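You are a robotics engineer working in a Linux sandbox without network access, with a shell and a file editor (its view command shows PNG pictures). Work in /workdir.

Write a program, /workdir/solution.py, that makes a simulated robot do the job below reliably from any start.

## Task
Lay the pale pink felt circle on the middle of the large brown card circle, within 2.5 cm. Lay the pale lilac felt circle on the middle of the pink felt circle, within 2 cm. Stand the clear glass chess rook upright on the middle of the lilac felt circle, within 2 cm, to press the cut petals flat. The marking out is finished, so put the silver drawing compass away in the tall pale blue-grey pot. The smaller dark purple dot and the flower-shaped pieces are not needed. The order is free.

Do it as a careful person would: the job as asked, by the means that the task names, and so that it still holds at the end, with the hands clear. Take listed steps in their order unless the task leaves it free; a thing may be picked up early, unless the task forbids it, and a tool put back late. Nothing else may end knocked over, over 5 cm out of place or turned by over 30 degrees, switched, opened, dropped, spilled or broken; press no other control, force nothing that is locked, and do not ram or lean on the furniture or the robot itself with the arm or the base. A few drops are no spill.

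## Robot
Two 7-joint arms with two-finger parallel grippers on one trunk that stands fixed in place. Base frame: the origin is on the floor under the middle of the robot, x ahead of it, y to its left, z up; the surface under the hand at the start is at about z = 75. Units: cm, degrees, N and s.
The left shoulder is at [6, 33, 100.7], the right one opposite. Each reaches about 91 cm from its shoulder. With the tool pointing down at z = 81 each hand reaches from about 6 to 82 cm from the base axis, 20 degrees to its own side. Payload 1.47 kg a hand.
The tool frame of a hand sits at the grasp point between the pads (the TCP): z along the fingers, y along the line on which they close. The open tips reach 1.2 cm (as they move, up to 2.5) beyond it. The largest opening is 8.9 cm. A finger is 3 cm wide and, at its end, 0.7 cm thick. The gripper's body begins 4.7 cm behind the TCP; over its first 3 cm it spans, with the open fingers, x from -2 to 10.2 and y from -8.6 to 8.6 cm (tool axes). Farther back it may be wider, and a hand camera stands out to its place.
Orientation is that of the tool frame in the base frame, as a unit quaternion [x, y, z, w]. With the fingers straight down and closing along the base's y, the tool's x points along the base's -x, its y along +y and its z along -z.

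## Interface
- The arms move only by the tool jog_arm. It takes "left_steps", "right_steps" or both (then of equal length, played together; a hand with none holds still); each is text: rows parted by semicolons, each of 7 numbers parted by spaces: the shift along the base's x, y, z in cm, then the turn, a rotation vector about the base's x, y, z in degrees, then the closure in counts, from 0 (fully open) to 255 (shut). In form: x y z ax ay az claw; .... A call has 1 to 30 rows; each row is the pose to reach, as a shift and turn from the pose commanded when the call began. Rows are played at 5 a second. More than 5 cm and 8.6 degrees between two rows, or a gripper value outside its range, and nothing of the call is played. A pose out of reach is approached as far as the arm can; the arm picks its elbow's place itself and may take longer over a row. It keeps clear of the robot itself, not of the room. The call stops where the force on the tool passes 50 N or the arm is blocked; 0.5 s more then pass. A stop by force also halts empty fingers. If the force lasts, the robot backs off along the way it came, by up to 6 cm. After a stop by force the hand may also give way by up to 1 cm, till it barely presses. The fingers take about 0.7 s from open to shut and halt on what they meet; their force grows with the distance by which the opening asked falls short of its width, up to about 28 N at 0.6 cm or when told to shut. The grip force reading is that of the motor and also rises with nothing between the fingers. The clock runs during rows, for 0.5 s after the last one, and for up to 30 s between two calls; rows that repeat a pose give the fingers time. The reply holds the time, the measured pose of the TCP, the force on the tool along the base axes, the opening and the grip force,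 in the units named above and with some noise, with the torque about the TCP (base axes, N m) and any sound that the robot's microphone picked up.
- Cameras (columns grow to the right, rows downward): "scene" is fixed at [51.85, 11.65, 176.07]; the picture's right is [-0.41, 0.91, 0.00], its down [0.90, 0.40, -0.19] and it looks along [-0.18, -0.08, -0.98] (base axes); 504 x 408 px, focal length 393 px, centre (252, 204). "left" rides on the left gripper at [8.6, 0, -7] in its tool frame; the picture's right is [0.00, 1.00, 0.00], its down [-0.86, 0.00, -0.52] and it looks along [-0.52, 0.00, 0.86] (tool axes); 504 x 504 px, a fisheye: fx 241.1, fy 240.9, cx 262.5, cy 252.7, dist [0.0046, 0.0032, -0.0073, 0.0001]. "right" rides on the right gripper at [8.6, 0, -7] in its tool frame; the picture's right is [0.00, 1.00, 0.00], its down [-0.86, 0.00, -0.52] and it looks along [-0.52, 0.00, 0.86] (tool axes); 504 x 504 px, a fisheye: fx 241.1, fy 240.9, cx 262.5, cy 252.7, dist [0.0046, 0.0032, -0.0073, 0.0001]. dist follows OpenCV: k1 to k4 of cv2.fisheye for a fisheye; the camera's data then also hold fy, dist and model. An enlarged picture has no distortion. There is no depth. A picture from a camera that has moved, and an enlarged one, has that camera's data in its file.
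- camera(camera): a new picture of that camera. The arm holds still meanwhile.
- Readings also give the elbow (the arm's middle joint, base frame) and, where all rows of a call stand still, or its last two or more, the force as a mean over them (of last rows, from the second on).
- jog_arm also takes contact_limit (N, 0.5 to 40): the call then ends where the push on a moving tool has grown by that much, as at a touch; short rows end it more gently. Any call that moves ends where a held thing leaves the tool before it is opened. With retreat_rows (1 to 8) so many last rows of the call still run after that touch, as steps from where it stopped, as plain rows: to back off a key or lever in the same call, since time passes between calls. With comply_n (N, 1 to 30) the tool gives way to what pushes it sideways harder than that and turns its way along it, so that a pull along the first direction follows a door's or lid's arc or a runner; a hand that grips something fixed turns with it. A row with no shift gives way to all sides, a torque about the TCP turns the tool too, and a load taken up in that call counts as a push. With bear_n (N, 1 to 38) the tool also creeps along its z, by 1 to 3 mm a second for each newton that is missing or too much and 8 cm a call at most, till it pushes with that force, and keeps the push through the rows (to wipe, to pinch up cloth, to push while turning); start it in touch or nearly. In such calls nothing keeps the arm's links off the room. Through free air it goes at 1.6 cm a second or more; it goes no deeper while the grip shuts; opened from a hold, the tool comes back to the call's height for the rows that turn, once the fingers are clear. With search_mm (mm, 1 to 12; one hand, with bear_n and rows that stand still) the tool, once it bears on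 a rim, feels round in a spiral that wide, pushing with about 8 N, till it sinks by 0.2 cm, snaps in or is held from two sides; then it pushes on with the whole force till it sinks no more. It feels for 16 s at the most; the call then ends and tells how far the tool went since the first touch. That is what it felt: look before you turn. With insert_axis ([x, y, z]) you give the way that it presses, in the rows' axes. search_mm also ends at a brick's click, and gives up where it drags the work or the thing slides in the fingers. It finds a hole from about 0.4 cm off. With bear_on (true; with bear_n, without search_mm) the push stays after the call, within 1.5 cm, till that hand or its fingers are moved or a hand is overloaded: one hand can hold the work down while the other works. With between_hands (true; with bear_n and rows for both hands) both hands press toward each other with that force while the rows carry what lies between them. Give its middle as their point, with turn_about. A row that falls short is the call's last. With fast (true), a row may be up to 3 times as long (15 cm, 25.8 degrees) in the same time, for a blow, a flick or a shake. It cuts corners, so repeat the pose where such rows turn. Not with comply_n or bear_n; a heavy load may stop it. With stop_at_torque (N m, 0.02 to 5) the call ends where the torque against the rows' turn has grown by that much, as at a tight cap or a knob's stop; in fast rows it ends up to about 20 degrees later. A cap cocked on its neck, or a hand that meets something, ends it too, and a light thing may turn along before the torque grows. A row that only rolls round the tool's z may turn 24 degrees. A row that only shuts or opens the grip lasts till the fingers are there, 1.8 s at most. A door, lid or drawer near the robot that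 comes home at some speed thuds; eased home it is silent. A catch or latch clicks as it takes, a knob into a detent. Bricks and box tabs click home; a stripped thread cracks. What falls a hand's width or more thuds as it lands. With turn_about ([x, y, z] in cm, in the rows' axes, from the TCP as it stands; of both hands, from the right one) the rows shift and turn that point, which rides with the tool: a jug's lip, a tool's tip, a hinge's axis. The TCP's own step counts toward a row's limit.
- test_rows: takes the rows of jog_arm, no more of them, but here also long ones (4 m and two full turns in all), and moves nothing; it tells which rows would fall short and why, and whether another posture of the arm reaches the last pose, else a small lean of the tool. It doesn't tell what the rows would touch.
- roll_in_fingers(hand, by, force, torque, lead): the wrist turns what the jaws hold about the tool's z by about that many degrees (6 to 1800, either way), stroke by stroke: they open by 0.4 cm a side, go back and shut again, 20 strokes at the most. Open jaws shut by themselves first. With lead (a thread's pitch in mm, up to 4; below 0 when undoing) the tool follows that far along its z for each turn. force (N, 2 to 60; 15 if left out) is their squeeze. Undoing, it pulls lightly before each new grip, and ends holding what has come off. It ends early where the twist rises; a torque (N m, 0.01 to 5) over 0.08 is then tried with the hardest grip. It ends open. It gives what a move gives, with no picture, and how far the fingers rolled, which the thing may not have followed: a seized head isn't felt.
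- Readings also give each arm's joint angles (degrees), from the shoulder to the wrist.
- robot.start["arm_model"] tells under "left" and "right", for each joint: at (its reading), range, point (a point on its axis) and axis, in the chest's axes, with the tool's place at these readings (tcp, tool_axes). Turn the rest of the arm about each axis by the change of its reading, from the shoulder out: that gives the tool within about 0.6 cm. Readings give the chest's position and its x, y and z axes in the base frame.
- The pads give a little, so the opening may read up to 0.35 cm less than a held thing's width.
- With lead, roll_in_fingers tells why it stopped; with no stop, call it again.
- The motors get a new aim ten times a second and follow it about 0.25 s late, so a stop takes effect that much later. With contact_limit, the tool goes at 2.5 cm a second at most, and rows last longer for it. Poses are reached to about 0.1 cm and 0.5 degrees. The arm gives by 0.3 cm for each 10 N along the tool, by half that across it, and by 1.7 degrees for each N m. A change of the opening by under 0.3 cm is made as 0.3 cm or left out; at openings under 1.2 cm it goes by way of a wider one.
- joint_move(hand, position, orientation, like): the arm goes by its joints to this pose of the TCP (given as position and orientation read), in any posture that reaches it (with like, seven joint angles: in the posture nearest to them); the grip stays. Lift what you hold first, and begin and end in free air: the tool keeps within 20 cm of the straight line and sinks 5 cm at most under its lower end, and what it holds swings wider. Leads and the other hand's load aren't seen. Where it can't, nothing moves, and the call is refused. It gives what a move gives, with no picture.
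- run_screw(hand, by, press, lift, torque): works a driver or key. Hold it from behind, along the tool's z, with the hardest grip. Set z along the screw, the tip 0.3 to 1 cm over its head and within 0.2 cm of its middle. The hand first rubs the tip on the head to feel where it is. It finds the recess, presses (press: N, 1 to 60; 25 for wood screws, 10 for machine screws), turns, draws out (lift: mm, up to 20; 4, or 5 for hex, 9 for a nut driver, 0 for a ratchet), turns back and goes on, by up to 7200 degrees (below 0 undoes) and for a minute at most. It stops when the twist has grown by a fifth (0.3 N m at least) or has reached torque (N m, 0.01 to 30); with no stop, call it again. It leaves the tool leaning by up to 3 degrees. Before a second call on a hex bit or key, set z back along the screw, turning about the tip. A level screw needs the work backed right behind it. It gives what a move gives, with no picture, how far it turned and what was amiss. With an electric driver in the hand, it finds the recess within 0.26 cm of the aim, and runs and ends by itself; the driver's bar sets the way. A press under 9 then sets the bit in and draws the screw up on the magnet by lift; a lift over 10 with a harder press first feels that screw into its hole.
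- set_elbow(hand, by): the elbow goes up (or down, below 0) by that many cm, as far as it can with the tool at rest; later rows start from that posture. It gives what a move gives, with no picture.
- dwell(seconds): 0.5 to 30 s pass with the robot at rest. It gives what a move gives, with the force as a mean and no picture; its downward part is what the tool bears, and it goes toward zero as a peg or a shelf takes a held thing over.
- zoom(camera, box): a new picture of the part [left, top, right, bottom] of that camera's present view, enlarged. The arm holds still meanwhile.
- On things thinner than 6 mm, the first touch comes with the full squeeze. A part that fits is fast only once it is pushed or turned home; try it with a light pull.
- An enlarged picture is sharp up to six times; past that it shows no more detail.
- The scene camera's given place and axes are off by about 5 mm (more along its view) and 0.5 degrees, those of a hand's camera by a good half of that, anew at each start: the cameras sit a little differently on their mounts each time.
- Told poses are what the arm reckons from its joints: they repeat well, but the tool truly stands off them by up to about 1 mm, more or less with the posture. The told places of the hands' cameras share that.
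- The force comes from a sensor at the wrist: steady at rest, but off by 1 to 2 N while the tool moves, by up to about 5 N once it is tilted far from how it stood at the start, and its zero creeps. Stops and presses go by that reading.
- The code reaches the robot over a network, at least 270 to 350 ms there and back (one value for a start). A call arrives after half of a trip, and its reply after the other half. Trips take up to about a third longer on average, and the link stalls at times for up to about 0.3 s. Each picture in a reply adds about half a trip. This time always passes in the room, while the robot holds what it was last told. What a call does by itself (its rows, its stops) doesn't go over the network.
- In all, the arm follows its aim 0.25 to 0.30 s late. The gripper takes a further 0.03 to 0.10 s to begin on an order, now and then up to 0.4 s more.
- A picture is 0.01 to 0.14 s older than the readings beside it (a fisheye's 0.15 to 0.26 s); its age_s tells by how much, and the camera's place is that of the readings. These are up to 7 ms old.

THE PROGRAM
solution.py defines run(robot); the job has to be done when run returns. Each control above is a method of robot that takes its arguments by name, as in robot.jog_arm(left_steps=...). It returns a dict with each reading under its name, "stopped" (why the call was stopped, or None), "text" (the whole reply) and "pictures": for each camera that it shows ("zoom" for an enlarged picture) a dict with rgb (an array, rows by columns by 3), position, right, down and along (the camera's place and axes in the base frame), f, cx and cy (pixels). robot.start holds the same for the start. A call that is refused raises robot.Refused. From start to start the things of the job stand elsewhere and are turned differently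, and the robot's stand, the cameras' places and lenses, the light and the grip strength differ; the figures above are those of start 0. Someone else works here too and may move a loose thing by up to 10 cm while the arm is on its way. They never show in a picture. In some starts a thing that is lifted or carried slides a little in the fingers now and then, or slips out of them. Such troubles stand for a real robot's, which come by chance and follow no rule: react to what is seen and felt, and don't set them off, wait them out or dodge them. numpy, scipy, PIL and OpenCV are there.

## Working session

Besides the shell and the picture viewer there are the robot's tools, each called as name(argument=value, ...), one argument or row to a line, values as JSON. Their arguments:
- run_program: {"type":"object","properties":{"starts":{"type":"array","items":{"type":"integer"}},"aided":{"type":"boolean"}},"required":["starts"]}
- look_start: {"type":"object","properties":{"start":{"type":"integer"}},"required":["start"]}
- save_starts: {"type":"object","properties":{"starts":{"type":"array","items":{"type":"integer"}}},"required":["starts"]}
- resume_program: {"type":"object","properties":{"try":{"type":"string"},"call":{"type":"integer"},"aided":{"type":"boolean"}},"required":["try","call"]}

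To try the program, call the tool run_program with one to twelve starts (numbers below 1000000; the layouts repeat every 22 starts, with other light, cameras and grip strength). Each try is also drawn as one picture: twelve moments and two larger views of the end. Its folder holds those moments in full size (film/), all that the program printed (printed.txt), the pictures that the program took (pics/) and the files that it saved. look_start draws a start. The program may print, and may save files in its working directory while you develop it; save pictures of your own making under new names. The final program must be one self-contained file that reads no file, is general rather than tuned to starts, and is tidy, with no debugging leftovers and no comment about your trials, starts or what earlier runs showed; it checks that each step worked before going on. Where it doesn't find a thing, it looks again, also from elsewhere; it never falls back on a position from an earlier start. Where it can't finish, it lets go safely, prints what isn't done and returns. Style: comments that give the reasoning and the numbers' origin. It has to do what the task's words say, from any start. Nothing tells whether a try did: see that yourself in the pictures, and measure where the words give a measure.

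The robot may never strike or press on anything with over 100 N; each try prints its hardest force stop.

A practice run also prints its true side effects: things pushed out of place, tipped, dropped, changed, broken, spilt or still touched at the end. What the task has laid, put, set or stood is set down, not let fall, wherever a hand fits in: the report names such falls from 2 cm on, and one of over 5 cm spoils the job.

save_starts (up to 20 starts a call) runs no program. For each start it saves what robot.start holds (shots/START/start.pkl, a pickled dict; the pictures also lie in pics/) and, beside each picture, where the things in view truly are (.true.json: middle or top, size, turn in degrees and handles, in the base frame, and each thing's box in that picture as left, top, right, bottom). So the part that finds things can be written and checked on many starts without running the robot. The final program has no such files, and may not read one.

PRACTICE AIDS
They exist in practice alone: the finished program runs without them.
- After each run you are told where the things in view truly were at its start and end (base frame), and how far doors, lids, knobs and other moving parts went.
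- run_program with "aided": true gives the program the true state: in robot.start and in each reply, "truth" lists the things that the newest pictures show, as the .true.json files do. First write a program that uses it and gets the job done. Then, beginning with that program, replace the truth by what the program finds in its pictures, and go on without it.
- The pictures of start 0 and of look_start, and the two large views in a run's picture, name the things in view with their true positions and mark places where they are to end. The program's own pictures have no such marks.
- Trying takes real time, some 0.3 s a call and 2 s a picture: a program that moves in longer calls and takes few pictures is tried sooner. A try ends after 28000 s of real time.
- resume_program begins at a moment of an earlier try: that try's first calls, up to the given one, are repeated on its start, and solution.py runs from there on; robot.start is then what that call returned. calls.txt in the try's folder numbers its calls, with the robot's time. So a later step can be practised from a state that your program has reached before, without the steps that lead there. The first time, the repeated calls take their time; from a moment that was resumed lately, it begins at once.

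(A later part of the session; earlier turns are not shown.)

run_program(
  starts=[1,7,9,14,17],
  aided=true,
)

```text
start 1: the program ran to its end; ended at 215 s after 122 calls; force stops 0; side effects: none; picture: runs/011_start1/film.png
truly, at the start (base frame, cm): pink felt circle middle [40.0, -12.5, 75.1], its own corners [[37.9, -10.4, 75.1], [37.9, -14.6, 75.1], [42.1, -14.6, 75.1], [42.1, -10.4, 75.1]], 100% lying open; large card circle middle [59.0, -11.0, 75.0], its own corners [[53.3, -5.3, 75.0], [53.3, -16.7, 75.0], [64.7, -16.7, 75.0], [64.7, -5.3, 75.0]], 100% lying open; lilac felt circle middle [40.0, -19.5, 75.1], its own corners [[37.9, -17.4, 75.1], [37.9, -21.6, 75.1], [42.1, -21.6, 75.1], [42.1, -17.4, 75.1]], 100% lying open; glass chess rook middle [40.9, 16.0, 77.8], turned -82.0 degrees; drawing compass middle [41.0, -5.1, 75.4], turned -39.0 degrees; pencil pot middle [69.0, 21.0, 79.7], turned -90.0 degrees; lilac felt sheet middle [41.4, 31.4, 75.4], its own corners [[31.8, 42.4, 75.3], [29.7, 20.8, 75.1], [50.6, 18.3, 75.4], [49.8, 44.8, 75.4]], 100% lying open; cutting mat middle [49.6, 25.6, 75.1], turned -90.0 degrees; short pencil middle [54.5, 29.5, 75.7], turned -78.0 degrees; medium card circle middle [55.5, 19.3, 75.3], its own corners [[53.3, 21.5, 75.3], [53.3, 17.2, 75.3], [57.7, 17.2, 75.3], [57.7, 21.5, 75.3]], 100% lying open; pink felt sheet middle [42.2, 42.8, 75.4], its own corners [[30.8, 51.0, 75.1], [29.6, 37.8, 75.1], [49.0, 30.4, 75.5], [52.0, 57.1, 75.2]], 100% lying open; small card circle middle [59.6, 13.9, 75.3], its own corners [[58.2, 15.3, 75.3], [58.2, 12.5, 75.3], [60.9, 12.5, 75.3], [60.9, 15.3, 75.3]], 100% lying open; purple felt offcut middle [60.8, 36.9, 75.4], its own corners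 [[57.3, 47.5, 75.4], [55.8, 26.7, 75.4], [67.6, 23.6, 75.7], [60.2, 50.0, 75.3]], 100% lying open; compass leg middle [39.6, -8.5, 75.3], turned to 48.1 degrees (shut 8.0, open 90.0); wooden stuffing stick middle [63.5, 10.2, 75.9], turned -108.0 degrees; small white felt dot middle [46.5, -13.5, 75.1], its own corners [[45.1, -12.1, 75.1], [45.1, -14.9, 75.1], [47.9, -14.9, 75.1], [47.9, -12.1, 75.1]], 100% lying open
truly, at the end (base frame, cm): pink felt circle middle [58.9, -11.2, 75.3], its own corners [[56.6, -9.2, 75.4], [56.9, -13.4, 75.8], [61.0, -13.2, 75.4], [60.8, -9.1, 75.6]], 100% lying open; large card circle middle [58.8, -11.1, 75.0], its own corners [[53.1, -5.4, 75.0], [53.1, -16.9, 75.0], [64.6, -16.8, 75.0], [64.5, -5.4, 75.0]], 100% lying open; lilac felt circle middle [58.8, -11.1, 75.5], its own corners [[56.7, -9.2, 75.8], [56.9, -13.2, 76.1], [61.0, -13.1, 75.7], [60.8, -9.0, 75.8]], 100% lying open; glass chess rook middle [59.0, -11.2, 77.9], turned -79.0 degrees; drawing compass middle [71.4, 21.3, 80.7], turned -69.0 degrees; pencil pot middle [69.0, 21.0, 79.7], turned -90.0 degrees; light felt leaf middle [46.5, -22.1, 75.1], its own corners [[45.2, -19.6, 75.1], [45.8, -23.4, 75.1], [47.8, -24.5, 75.1], [47.2, -20.6, 75.1]], 100% lying open; small white felt dot middle [46.5, -13.5, 75.1], its own corners [[45.1, -12.1, 75.1], [45.1, -14.9, 75.1], [47.9, -14.9, 75.1], [47.9, -12.1, 75.1]], 100% lying open; coral felt flower middle [38.8, -26.8, 75.1], its own corners [[37.1, -24.5, 75.1], [36.0, -27.7, 75.1], [41.6, -27.7, 75.1], [40.5, -24.5, 75.1]], 100% lying open; dark felt leaf middle [51.2, -26.6, 75.1], its own corners [[48.5, -25.2, 75.1], [49.6, -27.3, 75.1], [53.5, -27.8, 75.1], [52.4, -25.7, 75.1]], 100% lying open; glue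 gun switch middle [40.0, -43.0, 87.6], slid to 0.0 (shut 0.0, open 1.2); small purple felt dot middle [32.0, -26.0, 75.1], its own corners [[30.6, -24.6, 75.1], [30.6, -27.4, 75.1], [33.4, -27.4, 75.1], [33.4, -24.6, 75.1]], 100% lying open; pink felt flower middle [33.0, -32.0, 75.1], its own corners [[31.3, -29.7, 75.1], [30.2, -32.9, 75.1], [35.8, -32.9, 75.1], [34.7, -29.7, 75.1]], 100% lying open; cordless glue gun middle [40.0, -40.9, 81.1], turned -90.0 degrees; glue stick middle [40.0, -49.6, 85.7], slid to 0.0 (shut 0.0, open 6.8); cutting mat middle [49.6, 25.6, 75.1], turned -90.0 degrees
truly, parts that move: compass leg turns from 8 (shut) to 90 (open) degrees: 48.1 at the start, 11.6 to 48.1 on the way, 11.6 at the end; doll leg turns from -12 (shut) to 85 (open) degrees: -0 at the start, -0 to -0 on the way, -0 at the end; glue gun switch slides from 0 (shut) to 12 (open) mm: 0 at the start, 0 to 0 on the way, 0 at the end; glue gun trigger slides from 0 (shut) to 12 (open) mm: -0 at the start, -0 to -0 on the way, -0 at the end; glue stick slides from 0 (shut) to 68 (open) mm: 0 at the start, 0 to 0 on the way, 0 at the end; work light switch turns from -14 (shut) to 14 (open) degrees: 14 at the start, 14 to 14 on the way, 14 at the end

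start 7: the program ran to its end; ended at 217 s after 119 calls; force stops 0; side effects: none; picture: runs/011_start7/film.png
truly, at the start (base frame, cm): pink felt circle middle [35.0, -22.5, 75.1], its own corners [[32.9, -20.4, 75.1], [32.9, -24.6, 75.1], [37.1, -24.6, 75.1], [37.1, -20.4, 75.1]], 100% lying open; large card circle middle [54.0, -21.0, 75.0], its own corners [[48.3, -15.3, 75.0], [48.3, -26.7, 75.0], [59.7, -26.7, 75.0], [59.7, -15.3, 75.0]], 100% lying open; lilac felt circle middle [35.0, -29.5, 75.1], its own corners [[32.9, -27.4, 75.1], [32.9, -31.6, 75.1], [37.1, -31.6, 75.1], [37.1, -27.4, 75.1]], 100% lying open; glass chess rook middle [32.2, -4.4, 77.8], turned 159.0 degrees; drawing compass middle [36.8, -11.6, 75.4], turned 177.0 degrees; pencil pot middle [64.4, 19.2, 79.7], turned 91.0 degrees; small white felt dot middle [41.5, -23.5, 75.1], its own corners [[40.1, -22.1, 75.1], [40.1, -24.9, 75.1], [42.9, -24.9, 75.1], [42.9, -22.1, 75.1]], 100% lying open; glue gun switch middle [35.0, -53.0, 87.6], slid to 0.0 (shut 0.0, open 1.2); light felt leaf middle [41.5, -32.1, 75.1], its own corners [[40.2, -29.6, 75.1], [40.8, -33.4, 75.1], [42.8, -34.5, 75.1], [42.2, -30.6, 75.1]], 100% lying open; coral felt flower middle [33.8, -36.8, 75.1], its own corners [[32.1, -34.5, 75.1], [31.0, -37.7, 75.1], [36.6, -37.7, 75.1], [35.5, -34.5, 75.1]], 100% lying open; dark felt leaf middle [46.2, -36.6, 75.1], its own corners [[43.5, -35.2, 75.1], [44.6, -37.3, 75.1], [48.5, -37.8, 75.1], [47.4, -35.7, 75.1]], 100% lying open; glue gun trigger middle [35.0, -51.2, 82.1], slid to -0.0 (shut 0.0, open 1.2); small purple felt dot middle [27.0, -36.0, 75.1], its own corners [[25.6, -34.6, 75.1], [25.6, -37.4, 75.1], [28.4, -37.4, 75.1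], [28.4, -34.6, 75.1]], 100% lying open; compass leg middle [35.9, -8.1, 75.5], turned to 48.1 degrees (shut 8.0, open 90.0); cordless glue gun middle [35.0, -50.9, 81.1], turned -90.0 degrees; pink felt flower middle [28.0, -42.0, 75.1], its own corners [[26.3, -39.7, 75.1], [25.2, -42.9, 75.1], [30.7, -42.9, 75.1], [29.7, -39.7, 75.1]], 100% lying open
truly, at the end (base frame, cm): pink felt circle middle [54.1, -20.8, 75.4], its own corners [[52.0, -18.7, 75.3], [52.2, -22.8, 76.0], [56.2, -22.9, 75.6], [56.0, -18.9, 76.0]], 100% lying open; large card circle middle [54.0, -21.2, 75.0], its own corners [[48.3, -15.5, 75.0], [48.2, -26.9, 75.0], [59.7, -27.0, 75.0], [59.7, -15.5, 75.0]], 100% lying open; lilac felt circle middle [53.9, -20.7, 75.6], its own corners [[51.8, -18.6, 75.6], [52.1, -22.5, 76.4], [56.0, -22.7, 75.8], [55.7, -18.8, 76.3]], 100% lying open; glass chess rook middle [53.9, -20.6, 77.9], turned 161.0 degrees; drawing compass middle [66.3, 19.3, 80.6], turned -67.0 degrees; pencil pot middle [64.4, 19.2, 79.7], turned 91.0 degrees; small white felt dot middle [41.5, -23.5, 75.1], its own corners [[40.1, -22.1, 75.1], [40.1, -24.9, 75.1], [42.9, -24.9, 75.1], [42.9, -22.1, 75.1]], 100% lying open; light felt leaf middle [41.5, -32.1, 75.1], its own corners [[40.2, -29.6, 75.1], [40.8, -33.4, 75.1], [42.8, -34.5, 75.1], [42.2, -30.6, 75.1]], 100% lying open; dark felt leaf middle [46.2, -36.6, 75.1], its own corners [[43.5, -35.2, 75.1], [44.6, -37.3, 75.1], [48.5, -37.8, 75.1], [47.4, -35.7, 75.1]], 100% lying open; coral felt flower middle [33.8, -36.8, 75.1], its own corners [[32.1, -34.5, 75.1], [31.0, -37.7, 75.1], [36.6, -37.7, 75.1], [35.5, -34.5, 75.1]], 100% lying open; doll ear middle [54.6, 63.9, 97.4], turned to 0.1 degrees (shut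 -60.0, open 60.0); small purple felt dot middle [27.0, -36.0, 75.1], its own corners [[25.6, -34.6, 75.1], [25.6, -37.4, 75.1], [28.4, -37.4, 75.1], [28.4, -34.6, 75.1]], 100% lying open; pink felt sheet middle [37.2, 32.8, 75.4], its own corners [[25.8, 41.0, 75.1], [24.6, 27.8, 75.1], [44.0, 20.4, 75.5], [47.0, 47.1, 75.2]], 100% lying open; wooden stuffing stick middle [58.5, 0.2, 75.9], turned -108.0 degrees; small card circle middle [54.6, 3.9, 75.3], its own corners [[53.2, 5.3, 75.3], [53.2, 2.5, 75.3], [55.9, 2.5, 75.3], [55.9, 5.3, 75.3]], 100% lying open; blue felt offcut middle [42.1, 51.1, 75.1], its own corners [[32.7, 46.6, 75.1], [30.5, 41.8, 75.1], [48.6, 43.7, 75.1], [49.7, 69.1, 75.1]], 100% lying open
truly, parts that move: glue gun switch slides from 0 (shut) to 12 (open) mm: 0 at the start, 0 to 0 on the way, 0 at the end; glue gun trigger slides from 0 (shut) to 12 (open) mm: -0 at the start, -0 to -0 on the way, -0 at the end; compass leg turns from 8 (shut) to 90 (open) degrees: 48.1 at the start, 13.1 to 48.1 on the way, 13.1 at the end; doll ear turns from -60 (shut) to 60 (open) degrees: 0.1 at the start, 0.1 to 0.1 on the way, 0.1 at the end; doll leg turns from -12 (shut) to 85 (open) degrees: -0 at the start, -0 to -0 on the way, -0 at the end; near doll arm turns from -40 (shut) to 170 (open) degrees: 0 at the start, 0 to 0 on the way, 0 at the end; glue stick slides from 0 (shut) to 68 (open) mm: 0 at the start, 0 to 0 on the way, 0 at the end

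start 9: the program ran to its end; ended at 218 s after 119 calls; force stops 0; side effects: none; picture: runs/011_start9/film.png
truly, at the start (base frame, cm): pink felt circle middle [39.9, -7.7, 75.1], its own corners [[37.8, -5.5, 75.1], [37.8, -9.7, 75.1], [42.0, -9.8, 75.1], [42.1, -5.6, 75.1]], 100% lying open; large card circle middle [59.0, -6.0, 75.0], its own corners [[53.3, -0.3, 75.0], [53.3, -11.7, 75.0], [64.7, -11.7, 75.0], [64.7, -0.3, 75.0]], 100% lying open; lilac felt circle middle [40.0, -14.5, 75.1], its own corners [[37.9, -12.4, 75.1], [37.9, -16.6, 75.1], [42.1, -16.6, 75.1], [42.1, -12.4, 75.1]], 100% lying open; glass chess rook middle [48.2, 21.4, 77.8], turned -171.0 degrees; drawing compass middle [42.0, 2.8, 75.4], turned 8.0 degrees; pencil pot middle [69.3, 31.0, 79.7], turned -175.0 degrees; cutting mat middle [49.6, 30.6, 75.1], turned -90.0 degrees; glue gun switch middle [40.0, -38.0, 87.6], slid to 0.0 (shut 0.0, open 1.2); lilac felt sheet middle [41.4, 36.4, 75.4], its own corners [[31.8, 47.4, 75.3], [29.7, 25.8, 75.1], [50.6, 23.3, 75.4], [49.8, 49.8, 75.4]], 100% lying open; small white felt dot middle [46.5, -8.5, 75.1], its own corners [[45.1, -7.1, 75.1], [45.1, -9.9, 75.1], [47.9, -9.9, 75.1], [47.9, -7.1, 75.1]], 100% lying open; coral felt flower middle [38.8, -21.8, 75.1], its own corners [[37.1, -19.5, 75.1], [36.0, -22.7, 75.1], [41.6, -22.7, 75.1], [40.5, -19.5, 75.1]], 100% lying open; light felt leaf middle [46.5, -17.1, 75.1], its own corners [[45.2, -14.6, 75.1], [45.8, -18.4, 75.1], [47.8, -19.5, 75.1], [47.2, -15.6, 75.1]], 100% lying open; medium card circle middle [55.5, 24.3, 75.3], its own corners [[53.3, 26.5, 75.3], [53.3, 22.2, 75.3], [57.7, 22.2, 75.3], [57.7, 26.5, 75.3]], 100% lying open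; small purple felt dot middle [32.0, -21.0, 75.1], its own corners [[30.6, -19.6, 75.1], [30.6, -22.4, 75.1], [33.4, -22.4, 75.1], [33.4, -19.6, 75.1]], 100% lying open; compass leg middle [43.6, -0.5, 75.3], turned to 48.1 degrees (shut 8.0, open 90.0); glue gun trigger middle [40.0, -36.2, 82.1], slid to -0.0 (shut 0.0, open 1.2)
truly, at the end (base frame, cm): pink felt circle middle [58.9, -5.8, 75.3], its own corners [[56.7, -3.7, 75.4], [56.8, -7.8, 75.7], [61.0, -7.8, 75.5], [60.8, -3.7, 75.7]], 100% lying open; large card circle middle [58.8, -6.0, 75.0], its own corners [[53.1, -0.3, 75.0], [53.1, -11.8, 75.0], [64.5, -11.8, 75.0], [64.5, -0.3, 75.0]], 100% lying open; lilac felt circle middle [58.8, -5.7, 75.5], its own corners [[56.7, -3.7, 75.7], [56.8, -7.8, 75.8], [60.9, -7.7, 75.8], [60.7, -3.7, 76.0]], 100% lying open; glass chess rook middle [58.7, -5.7, 77.9], turned -172.0 degrees; drawing compass middle [71.8, 30.9, 80.7], turned -90.0 degrees; pencil pot middle [69.3, 31.0, 79.7], turned -175.0 degrees; glue gun switch middle [40.0, -38.0, 87.6], slid to 0.0 (shut 0.0, open 1.2); light felt leaf middle [46.5, -17.1, 75.1], its own corners [[45.2, -14.6, 75.1], [45.8, -18.4, 75.1], [47.8, -19.5, 75.1], [47.2, -15.6, 75.1]], 100% lying open; coral felt flower middle [38.8, -21.8, 75.1], its own corners [[37.1, -19.5, 75.1], [36.0, -22.7, 75.1], [41.6, -22.7, 75.1], [40.5, -19.5, 75.1]], 100% lying open; glue gun trigger middle [40.0, -36.2, 82.1], slid to -0.0 (shut 0.0, open 1.2); dark felt leaf middle [51.2, -21.6, 75.1], its own corners [[48.5, -20.2, 75.1], [49.6, -22.3, 75.1], [53.5, -22.8, 75.1], [52.4, -20.7, 75.1]], 100% lying open; small white felt dot middle [46.5, -8.5, 75.1], its own corners [[45.1, -7.1, 75.1], [45.1, -9.9, 75.1], [47.9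, -9.9, 75.1], [47.9, -7.1, 75.1]], 100% lying open; small purple felt dot middle [32.0, -21.0, 75.1], its own corners [[30.6, -19.6, 75.1], [30.6, -22.4, 75.1], [33.4, -22.4, 75.1], [33.4, -19.6, 75.1]], 100% lying open; cordless glue gun middle [40.0, -35.9, 81.1], turned -90.0 degrees; pink felt flower middle [33.0, -27.0, 75.1], its own corners [[31.3, -24.7, 75.1], [30.2, -27.9, 75.1], [35.8, -27.9, 75.1], [34.7, -24.7, 75.1]], 100% lying open; glue stick middle [40.0, -44.6, 85.7], slid to 0.0 (shut 0.0, open 6.8)
truly, parts that move: glue gun switch slides from 0 (shut) to 12 (open) mm: 0 at the start, 0 to 0 on the way, 0 at the end; compass leg turns from 8 (shut) to 90 (open) degrees: 48.1 at the start, 11.9 to 48.1 on the way, 11.9 at the end; glue gun trigger slides from 0 (shut) to 12 (open) mm: -0 at the start, -0 to -0 on the way, -0 at the end; glue stick slides from 0 (shut) to 68 (open) mm: 0 at the start, 0 to 0 on the way, 0 at the end; work light switch turns from -14 (shut) to 14 (open) degrees: 14 at the start, 14 to 14 on the way, 14 at the end

start 14: the program ran to its end; ended at 252 s after 140 calls; force stops 0; side effects: none; picture: runs/011_start14/film.png
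truly, at the start (base frame, cm): pink felt circle middle [50.0, -7.5, 75.1], its own corners [[47.9, -5.4, 75.1], [47.9, -9.6, 75.1], [52.1, -9.6, 75.1], [52.1, -5.4, 75.1]], 100% lying open; large card circle middle [69.0, -6.0, 75.0], its own corners [[63.3, -0.3, 75.0], [63.3, -11.7, 75.0], [74.7, -11.7, 75.0], [74.7, -0.3, 75.0]], 100% lying open; lilac felt circle middle [50.0, -14.5, 75.1], its own corners [[47.9, -12.4, 75.1], [47.9, -16.6, 75.1], [52.1, -16.6, 75.1], [52.1, -12.4, 75.1]], 100% lying open; glass chess rook middle [61.2, 9.2, 77.8], turned 160.0 degrees; drawing compass middle [55.1, 0.0, 75.4], turned 26.0 degrees; pencil pot middle [73.7, 28.6, 79.9], turned 175.0 degrees; glue gun switch middle [50.0, -38.0, 87.6], slid to 0.0 (shut 0.0, open 1.2); small purple felt dot middle [42.0, -21.0, 75.1], its own corners [[40.6, -19.6, 75.1], [40.6, -22.4, 75.1], [43.4, -22.4, 75.1], [43.4, -19.6, 75.1]], 100% lying open; coral felt flower middle [48.8, -21.8, 75.1], its own corners [[47.1, -19.5, 75.1], [46.0, -22.7, 75.1], [51.6, -22.7, 75.1], [50.5, -19.5, 75.1]], 100% lying open; small white felt dot middle [56.5, -8.5, 75.1], its own corners [[55.1, -7.1, 75.1], [55.1, -9.9, 75.1], [57.9, -9.9, 75.1], [57.9, -7.1, 75.1]], 100% lying open; pink felt flower middle [43.0, -27.0, 75.1], its own corners [[41.3, -24.7, 75.1], [40.2, -27.9, 75.1], [45.8, -27.9, 75.1], [44.7, -24.7, 75.1]], 100% lying open; compass leg middle [57.6, -2.7, 75.4], turned to 48.1 degrees (shut 8.0, open 90.0); glue gun trigger middle [50.0, -36.2, 82.1], slid to -0.0 (shut 0.0, open 1.2); light felt leaf middle [56.5, -17.1, 75.1], its own corners [[55.2, -14.6, 75.1], [55.8, -18.4, 75.1], [57.8, -19.5, 75.1], [57.2, -15.6, 75.1]], 100% lying open
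truly, at the end (base frame, cm): pink felt circle middle [68.6, -6.2, 75.3], its own corners [[66.5, -4.1, 75.5], [66.6, -8.3, 75.4], [70.8, -8.3, 75.6], [70.7, -4.1, 75.4]], 100% lying open; large card circle middle [68.9, -6.0, 75.0], its own corners [[63.2, -0.2, 75.0], [63.1, -11.7, 75.0], [74.5, -11.8, 75.0], [74.6, -0.3, 75.0]], 100% lying open; lilac felt circle middle [68.5, -6.2, 75.6], its own corners [[66.4, -4.1, 76.1], [66.6, -8.1, 75.6], [70.6, -8.3, 76.2], [70.5, -4.3, 75.5]], 99% lying open; glass chess rook middle [68.9, 10.9, 77.8], turned 166.0 degrees; drawing compass middle [74.9, 30.0, 81.0], turned -31.0 degrees; pencil pot middle [73.7, 28.6, 79.9], turned 175.0 degrees; small purple felt dot middle [42.0, -21.0, 75.1], its own corners [[40.6, -19.6, 75.1], [40.6, -22.4, 75.1], [43.4, -22.4, 75.1], [43.4, -19.6, 75.1]], 100% lying open; coral felt flower middle [48.8, -21.8, 75.1], its own corners [[47.1, -19.5, 75.1], [46.0, -22.7, 75.1], [51.6, -22.7, 75.1], [50.5, -19.5, 75.1]], 100% lying open; pink felt flower middle [43.0, -27.0, 75.1], its own corners [[41.3, -24.7, 75.1], [40.2, -27.9, 75.1], [45.8, -27.9, 75.1], [44.7, -24.7, 75.1]], 100% lying open; glue gun trigger middle [50.0, -36.2, 82.1], slid to -0.0 (shut 0.0, open 1.2); cordless glue gun middle [50.0, -35.9, 81.1], turned -90.0 degrees; light felt leaf middle [56.5, -17.1, 75.1], its own corners [[55.2, -14.6, 75.1], [55.8, -18.4, 75.1], [57.8, -19.5, 75.1], [57.2, -15.6, 75.1]], 100% lying open; small white felt dot middle [56.5, -8.5, 75.1], its own corners [[55.1, -7.1, 75.1], [55.1, -9.9, 75.1], [57.9, -9.9, 75.1], [57.9, -7.1, 75.1]], 100% lying open; glue stick middle [50.0, -44.6, 85.7], slid to 0.0 (shut 0.0, open 6.8); dark felt leaf middle [61.2, -21.6, 75.1], its own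 corners [[58.5, -20.2, 75.1], [59.6, -22.3, 75.1], [63.5, -22.8, 75.1], [62.4, -20.7, 75.1]], 100% lying open; lilac felt sheet middle [51.4, 36.4, 75.4], its own corners [[41.8, 47.4, 75.3], [39.7, 25.8, 75.1], [60.6, 23.3, 75.4], [59.8, 49.8, 75.4]], 100% lying open
truly, parts that move: glue gun switch slides from 0 (shut) to 12 (open) mm: 0 at the start, 0 to 0 on the way, 0 at the end; compass leg turns from 8 (shut) to 90 (open) degrees: 48.1 at the start, 12.3 to 48.1 on the way, 12.3 at the end; glue gun trigger slides from 0 (shut) to 12 (open) mm: -0 at the start, -0 to -0 on the way, -0 at the end; glue stick slides from 0 (shut) to 68 (open) mm: 0 at the start, 0 to 0 on the way, 0 at the end; work light switch turns from -14 (shut) to 14 (open) degrees: 14 at the start, 14 to 14 on the way, 14 at the end

start 17: the program ran to its end; ended at 214 s after 119 calls; force stops 0; side effects: none; picture: runs/011_start17/film.png
truly, at the start (base frame, cm): pink felt circle middle [30.0, -7.5, 75.1], its own corners [[27.9, -5.4, 75.1], [27.9, -9.6, 75.1], [32.1, -9.6, 75.1], [32.1, -5.4, 75.1]], 100% lying open; large card circle middle [49.0, -6.0, 75.0], its own corners [[43.3, -0.3, 75.0], [43.3, -11.7, 75.0], [54.7, -11.7, 75.0], [54.7, -0.3, 75.0]], 100% lying open; lilac felt circle middle [30.0, -14.5, 75.1], its own corners [[27.9, -12.4, 75.1], [27.9, -16.6, 75.1], [32.1, -16.6, 75.1], [32.1, -12.4, 75.1]], 100% lying open; glass chess rook middle [27.2, 19.6, 77.8], turned 70.0 degrees; drawing compass middle [48.3, 4.1, 75.4], turned -4.0 degrees; pencil pot middle [59.0, 26.0, 79.7], turned -90.0 degrees; small white felt dot middle [36.5, -8.5, 75.1], its own corners [[35.1, -7.1, 75.1], [35.1, -9.9, 75.1], [37.9, -9.9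, 75.1], [37.9, -7.1, 75.1]], 100% lying open; light felt leaf middle [36.5, -17.1, 75.1], its own corners [[35.2, -14.5, 75.1], [35.8, -18.4, 75.1], [37.8, -19.5, 75.1], [37.2, -15.6, 75.1]], 100% lying open; compass leg middle [49.1, 0.5, 75.3], turned to 48.1 degrees (shut 8.0, open 90.0); dark felt leaf middle [41.2, -21.6, 75.1], its own corners [[38.5, -20.2, 75.1], [39.6, -22.3, 75.1], [43.5, -22.8, 75.1], [42.4, -20.7, 75.1]], 100% lying open; coral felt flower middle [28.8, -21.8, 75.1], its own corners [[27.1, -19.5, 75.1], [26.0, -22.7, 75.1], [31.6, -22.7, 75.1], [30.5, -19.5, 75.1]], 100% lying open; cutting mat middle [39.6, 30.6, 75.1], turned -90.0 degrees; glue gun switch middle [30.0, -38.0, 87.6], slid to 0.0 (shut 0.0, open 1.2); lilac felt sheet middle [31.4, 36.4, 75.4], its own corners [[21.8, 47.4, 75.3], [19.7, 25.8, 75.1], [40.6, 23.3, 75.4], [39.8, 49.8, 75.4]], 100% lying open; short pencil middle [44.5, 34.5, 75.7], turned -78.0 degrees; medium card circle middle [45.5, 24.3, 75.3], its own corners [[43.3, 26.5, 75.3], [43.3, 22.2, 75.3], [47.7, 22.2, 75.3], [47.7, 26.5, 75.3]], 100% lying open
truly, at the end (base frame, cm): pink felt circle middle [48.7, -6.1, 75.4], its own corners [[46.6, -4.0, 75.4], [46.8, -8.0, 76.0], [50.8, -8.1, 75.4], [50.6, -4.1, 76.1]], 100% lying open; large card circle middle [49.0, -5.9, 75.0], its own corners [[43.1, -0.3, 75.0], [43.4, -11.8, 75.0], [54.9, -11.4, 75.0], [54.5, 0.0, 75.0]], 100% lying open; lilac felt circle middle [48.7, -6.1, 75.6], its own corners [[46.6, -4.0, 75.7], [46.9, -8.0, 76.3], [50.8, -8.2, 75.7], [50.5, -4.3, 76.3]], 100% lying open; glass chess rook middle [48.7, -6.0, 77.9], turned 71.0 degrees; drawing compass middle [60.4, 27.4, 80.6], turned -35.0 degrees; pencil pot middle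 [59.0, 26.0, 79.7], turned -90.0 degrees; dark felt leaf middle [41.2, -21.6, 75.1], its own corners [[38.5, -20.2, 75.1], [39.6, -22.3, 75.1], [43.5, -22.8, 75.1], [42.4, -20.7, 75.1]], 100% lying open; light felt leaf middle [36.5, -17.1, 75.1], its own corners [[35.2, -14.5, 75.1], [35.8, -18.4, 75.1], [37.8, -19.5, 75.1], [37.2, -15.6, 75.1]], 100% lying open; glue gun switch middle [30.0, -38.0, 87.6], slid to 0.0 (shut 0.0, open 1.2); small white felt dot middle [36.5, -8.5, 75.1], its own corners [[35.1, -7.1, 75.1], [35.1, -9.9, 75.1], [37.9, -9.9, 75.1], [37.9, -7.1, 75.1]], 100% lying open; glue gun trigger middle [30.0, -36.2, 82.1], slid to -0.0 (shut 0.0, open 1.2); coral felt flower middle [28.8, -21.8, 75.1], its own corners [[27.1, -19.5, 75.1], [26.0, -22.7, 75.1], [31.6, -22.7, 75.1], [30.5, -19.5, 75.1]], 100% lying open; cordless glue gun middle [30.0, -35.9, 81.1], turned -90.0 degrees; small purple felt dot middle [22.0, -21.0, 75.1], its own corners [[20.6, -19.6, 75.1], [20.6, -22.4, 75.1], [23.4, -22.4, 75.1], [23.4, -19.6, 75.1]], 100% lying open; glue stick middle [30.0, -44.6, 85.7], slid to 0.0 (shut 0.0, open 6.8); needle bar middle [69.5, -33.0, 91.0], slid to 0.0 (shut 0.0, open 2.8)
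truly, parts that move: compass leg turns from 8 (shut) to 90 (open) degrees: 48.1 at the start, 14.6 to 48.1 on the way, 14.6 at the end; glue gun switch slides from 0 (shut) to 12 (open) mm: 0 at the start, 0 to 0 on the way, 0 at the end; glue stick slides from 0 (shut) to 68 (open) mm: 0 at the start, 0 to 0 on the way, 0 at the end; glue gun trigger slides from 0 (shut) to 12 (open) mm: -0 at the start, -0 to -0 on the way, -0 at the end; needle bar slides from 0 (shut) to 28 (open) mm: 0 at the start, 0 to 0 on the way, 0 at the end
```

```bash
cd /workdir; ls; ls dev runs; cat dev/aided1.py
```

```text
dev
pics
runs
shots
solution.py
start0
view
dev:
aided1.py
common.py
lib0.py
mont.py

runs:
003_start0
004_start0
005_start0
006_start0
007_start0
008_start0
009_start0
010_start20
010_start3
010_start8
011_start1
011_start14
011_start17
011_start7
011_start9
import math, pickle, json
import numpy as np, cv2
from scipy.spatial.transform import Rotation as Rot
TABLE = 75.0
_out = open('out.txt', 'w')
import builtins
def print(*a): builtins.print(*a, file=_out, flush=True)
def project(cam, P):
    d = np.asarray(P, float) - cam['position']
    x, y, z = d @ cam['right'], d @ cam['down'], d @ cam['along']
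    if cam.get('model') == 'fisheye':
        r = np.hypot(x, y) + 1e-9
        th = np.arctan2(r, z); k = cam['dist']; t2 = th * th
        s = th * (1 + t2 * (k[0] + t2 * (k[1] + t2 * (k[2] + t2 * k[3])))) / r
        return np.stack([cam['cx'] + cam['f'] * x * s, cam['cy'] + cam['fy'] * y * s], -1)
    return np.stack([cam['cx'] + cam['f'] * x / z, cam['cy'] + cam.get('fy', cam['f']) * y / z], -1)
def attitude(yaw, pitch=0):
    return Rot.from_euler('ZY', [yaw, pitch], degrees=True) * Rot.from_quat([0, 1, 0, 0])
def unit(a): return np.array([math.cos(math.radians(a)), math.sin(math.radians(a))])
def counts(w): return int(np.clip(round(255 * (1 - w / 8.9)), 0, 255))
LOG = []; T = {}
def note(r, tag):
    for t in r['truth']: T[t['name']] = t
    LOG.append({'tag': tag, 'truth': {t['name']: t for t in r['truth']}, 'r': {k: v for k, v in r.items() if k.startswith(('left', 'right'))}})
    json.dump(LOG, open('log.json', 'w'))
def where(n): return np.array(T[n]['centre'])
def show(n):
    t = T[n]; print('  ', n, {k: t[k] for k in ('centre', 'top_z', 'lies_open', 'yaw', 'tilt', 'foot_top_z', 'pivot', 'now') if k in t})
class Hand:
    def __init__(s, robot, side):
        s.robot, s.side, s.r = robot, side, robot.start
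        s.yaw = s.pitch = 0; s.claw = 0
    def __getitem__(s, k): return np.array(s.r[s.side + '_' + k])
    def jog(s, rows, **kw):
        s.r = s.robot.jog_arm(**{s.side + '_steps': '; '.join('%.3f %.3f %.3f %.3f %.3f %.3f %d' % tuple(r) for r in rows)}, **kw)
        if s.r['stopped'] and 'contact_limit' not in kw: print('STOP', s.r['stopped'])
        if 'out of reach' in s.r['text']: print([l for l in s.r['text'].split('\n') if 'out of reach' in l])
    def move(s, p, yaw=None, pitch=None, w=None, step=4.0, **kw):
        p = np.array(p, float); yaw = s.yaw if yaw is None else yaw; pitch = s.pitch if pitch is None else pitch
        if w is not None: s.claw = counts(w)
        p0, y0, t0 = s['position'], s.yaw, s.pitch
        n = max(1, math.ceil(max(np.linalg.norm(p - p0) / step, math.hypot(yaw - y0, pitch - t0) / 7.5)))
        for a in range(0, n, 22):
            b, R = s['position'], Rot.from_quat(s['orientation']).inv()
            fs = np.arange(a + 1, min(n, a + 22) + 1) / n
            s.jog([[*(p0 + f * (p - p0) - b), *(attitude(y0 + f * (yaw - y0), t0 + f * (pitch - t0)) * R).as_rotvec(degrees=True), s.claw] for f in fs], **kw)
            if s.r['stopped']: break
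        s.yaw, s.pitch = yaw, pitch
    def fingers(s, w, n=6, **kw):
        c = counts(w)
        s.jog([[0] * 6 + [k] for k in list(np.linspace(s.claw, c, n + 1)[1:]) + [c, c]], **kw); s.claw = c
    def touch(s, depth, limit=2):
        s.move(s['position'] - [0, 0, depth], step=0.15, contact_limit=limit)
    def look(s, tag):
        r = s.robot.camera(camera=s.side); note(r, tag); s.pic = r['pictures'][s.side]; return s.pic
    def zoom(s, P, half, tag):
        P = np.array(P, float)
        uv = project(s.pic, P + half * np.array([[1, 0, 0], [-1, 0, 0], [0, 1, 0], [0, -1, 0]]))
        lo, hi = np.clip(uv.min(0), 0, 504), np.clip(uv.max(0), 0, 504)
        note(s.robot.zoom(camera=s.side, box=[int(v) for v in (*lo, *hi)]), tag)
    def zoom3(s, P, half, tag):
        uv = project(s.pic, np.array(P, float) + half * np.vstack([np.eye(3), -np.eye(3)]))
        lo, hi = np.clip(uv.min(0), 0, 504), np.clip(uv.max(0), 0, 504)
        note(s.robot.zoom(camera=s.side, box=[int(v) for v in (*lo, *hi)]), tag)
    def over(s, xy, height, yaw=None, back=0):
        yaw = s.yaw if yaw is None else yaw
        s.move([*(np.array(xy[:2]) + (8.6 - back) * unit(yaw)), TABLE + height - 7], yaw, 0)
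    def state(s, tag): print(tag, s['position'], 'F', s['wrist_force'], 'o', s['opening'], s['finger_force'], 'J7', s['joint angles'][6], 'elb', s['elbow'], (s.r['stopped'] or '')[30:70])

def felt(R, name, dst, yaw, w):
    p = where(name)
    R.move([p[0], p[1], 90], yaw, w=w); R.look('felt_hover'); p = where(name)
    R.move([p[0], p[1], 79]); R.look('felt_low')
    R.touch(3); R.fingers(w, 1, bear_n=3); R.fingers(0, bear_n=3); R.state('pinched')
    R.move(R['position'] + [0, 0, 3.5], step=1); R.look('felt_held')
    d = where(dst)
    R.move([d[0], d[1], 81.2], step=3); R.look('felt_over'); R.state('over')
    R.move([d[0], d[1], 78.8]); R.touch(3); R.state('down')
    R.fingers(0, 1, bear_n=3); R.fingers(w, bear_n=3)
    R.move(R['position'] + [0, 0, 10]); R.look('felt_laid'); show(name)
    p = where(name)
    R.move([p[0], p[1], 80], w=0.2); R.touch(4); R.fingers(0.2, 4, bear_n=5); R.state('pat')
    R.move(R['position'] + [0, 0, 10]); R.fingers(6, 1); R.look('felt_patted'); show(name); show('large card circle')

def run(robot):
    rng = np.random.default_rng(int(robot.start['left_position'][0] * 100))
    note(robot.start, 'start')
    L, R = Hand(robot, 'left'), Hand(robot, 'right')
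    L.move([32, 42, 108], 45); L.look('park'); L.state('park')
    R.move([42, -18, 108], -45); R.look('survey')
    note(robot.camera(camera='scene'), 'scene')
    for k in range(2):
        c = where('glass chess rook')[:2] + rng.uniform(-9, 9, 2)
        R.over(c, 30); R.look('rook_tile_full'); R.zoom([*c, TABLE], 12, 'rook_tile')
    c = where('glass chess rook')[:2]
    R.over(c + rng.uniform(-1, 1, 2), 22); R.look('rook_near_full'); R.zoom([*c, TABLE + 2], 5, 'rook_near')
    c = where('drawing compass')[:2] + rng.uniform(-4, 4, 2)
    R.over(c, 30); R.look('compass_tile_full'); R.zoom([*c, TABLE], 12, 'compass_tile')
    R.move([32, -38, 108], -45); R.state('park')
    pot = where('pencil pot')
    L.over(pot, 32, 160); L.look('pot_full'); L.zoom([pot[0], pot[1], 84], 7, 'pot'); L.state('pot')
    piv = np.array(T['compass leg']['pivot'] if 'compass leg' in T else [*(where('drawing compass')[:2] + 3.5 * unit(T['drawing compass']['yaw'])), 75.4])
    head = T['drawing compass']['yaw'] + 29.3
    g = piv[:2] - 0.8 * unit(head)
    az = math.degrees(math.atan2(g[1] - 33, g[0] - 6))
    rel = (head + 180 - az + 14) % 360 - 14
    yaw = az + np.clip(rel, 3, 330); print('rel', rel)
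    L.move([*g, 95], yaw, w=4.6); L.look('compass_hover_full'); L.zoom([*(piv[:2] - 3.5 * unit(head)), 75.4], 8, 'compass_hover')
    L.move([*g, 79]); L.look('compass_low'); L.touch(3); L.state('touch')
    L.move(L['position'] + [0, 0, 0.2]); L.fingers(0, 10); L.state('grip')
    L.move(L['position'] + [0, 0, 3], step=1); L.look('compass_held'); show('drawing compass')
    aim = math.degrees(math.atan2(pot[1] - 33, pot[0] - 6)); e = unit(aim)
    L.move(L['position'] + [0, 0, 8])
    L.move([*(pot[:2] - 18 * e), 94], aim + 180)
    B = 25
    A = attitude(aim + 180, 90 - B)
    edge = np.array([*(pot[:2] + 0.8 * e), 84.3 + 0.3 - 1.5])
    tcp = edge - A.apply([-1.5, 0, 2.15]); up = A.apply([1, 0, 0])
    L.move(tcp + 7 * up + [0, 0, 2], pitch=90 - B); L.look('over_pot'); L.state('over pot'); show('drawing compass')
    C = np.array([*(pot[:2] - 26 * unit(aim + 62)), 102]); yw = min(aim + 62, math.degrees(math.atan2(C[1] + 33, C[0] - 6)) - 15)
    R.move([42, -15, 104], -20); R.move(C - attitude(yw, -30).apply([8.6, 0, -7]), yw, -30); R.state('side'); R.look('side_full'); R.zoom3([pot[0] + 2, pot[1], 88.5], 7.5, 'side')
    L.move(tcp + 7 * up, step=1); L.move(tcp, step=0.4, contact_limit=2); L.state('in pot')
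    R.look('side_in_full'); R.zoom3([pot[0] + 2, pot[1], 88.5], 7.5, 'side_in'); show('drawing compass')
    L.fingers(2.0, 3); L.move(tcp + [0, 0, 2] - A.apply([0, 0, 6]), step=1)
    R.move([42, -18, 104], -45, 0); L.move([*(pot[:2] - 8.6 * e), 102], pitch=0); L.over(pot, 32); L.look('pot_after_full'); L.zoom([pot[0], pot[1], 84], 7, 'pot_after'); show('drawing compass'); show('pencil pot')
    L.move([32, 42, 108], 45)
    R.move([42, -18, 100], -45, 0); R.look('survey')
    w = (3.0, 2.6)[int(rng.integers(2))]; print('variant', w)
    felt(R, 'pink felt circle', 'large card circle', -45, w)
    felt(R, 'lilac felt circle', 'pink felt circle', -45, w)
    for k in range(3):
        p = where('glass chess rook')
        R.move([p[0], p[1], 90], w=6); R.look('rook_hover_full'); R.zoom([p[0], p[1], 77], 5, 'rook_hover'); p = where('glass chess rook')
        R.move([p[0], p[1], 84], step=2); R.look('rook_mid_full'); R.zoom([p[0], p[1], 77], 4, 'rook_mid')
        if np.linalg.norm(where('glass chess rook') - p) > 0.5: print('MOVED mid'); R.move([p[0], p[1], 90]); continue
        R.move([p[0], p[1], 80.6], step=2); R.look('rook_low'); R.fingers(0); R.state('rook')
        if R['opening'] > 1: break
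        R.fingers(6); R.move([p[0], p[1], 90])
    R.move([p[0], p[1], 82.6], step=0.7); R.look('rook_held')
    d = where('lilac felt circle')
    R.move([d[0], d[1], 82.6], step=2); R.look('rook_over'); R.touch(4); R.state('down'); R.fingers(0, 3, bear_n=4); R.state('pressed'); R.fingers(5)
    R.move(R['position'] + [0, 0, 10], step=2); R.look('rook_set_full'); R.zoom([d[0], d[1], 77], 6, 'rook_set')
    for n in ('glass chess rook', 'lilac felt circle', 'pink felt circle', 'large card circle'): show(n)
    R.move([42, -18, 100])
    if robot.start['left_position'][0] == 39.62:
        L.move([45, 25, 110], 90, 60); L.look('room'); note(robot.camera(camera='scene'), 'scene')
```

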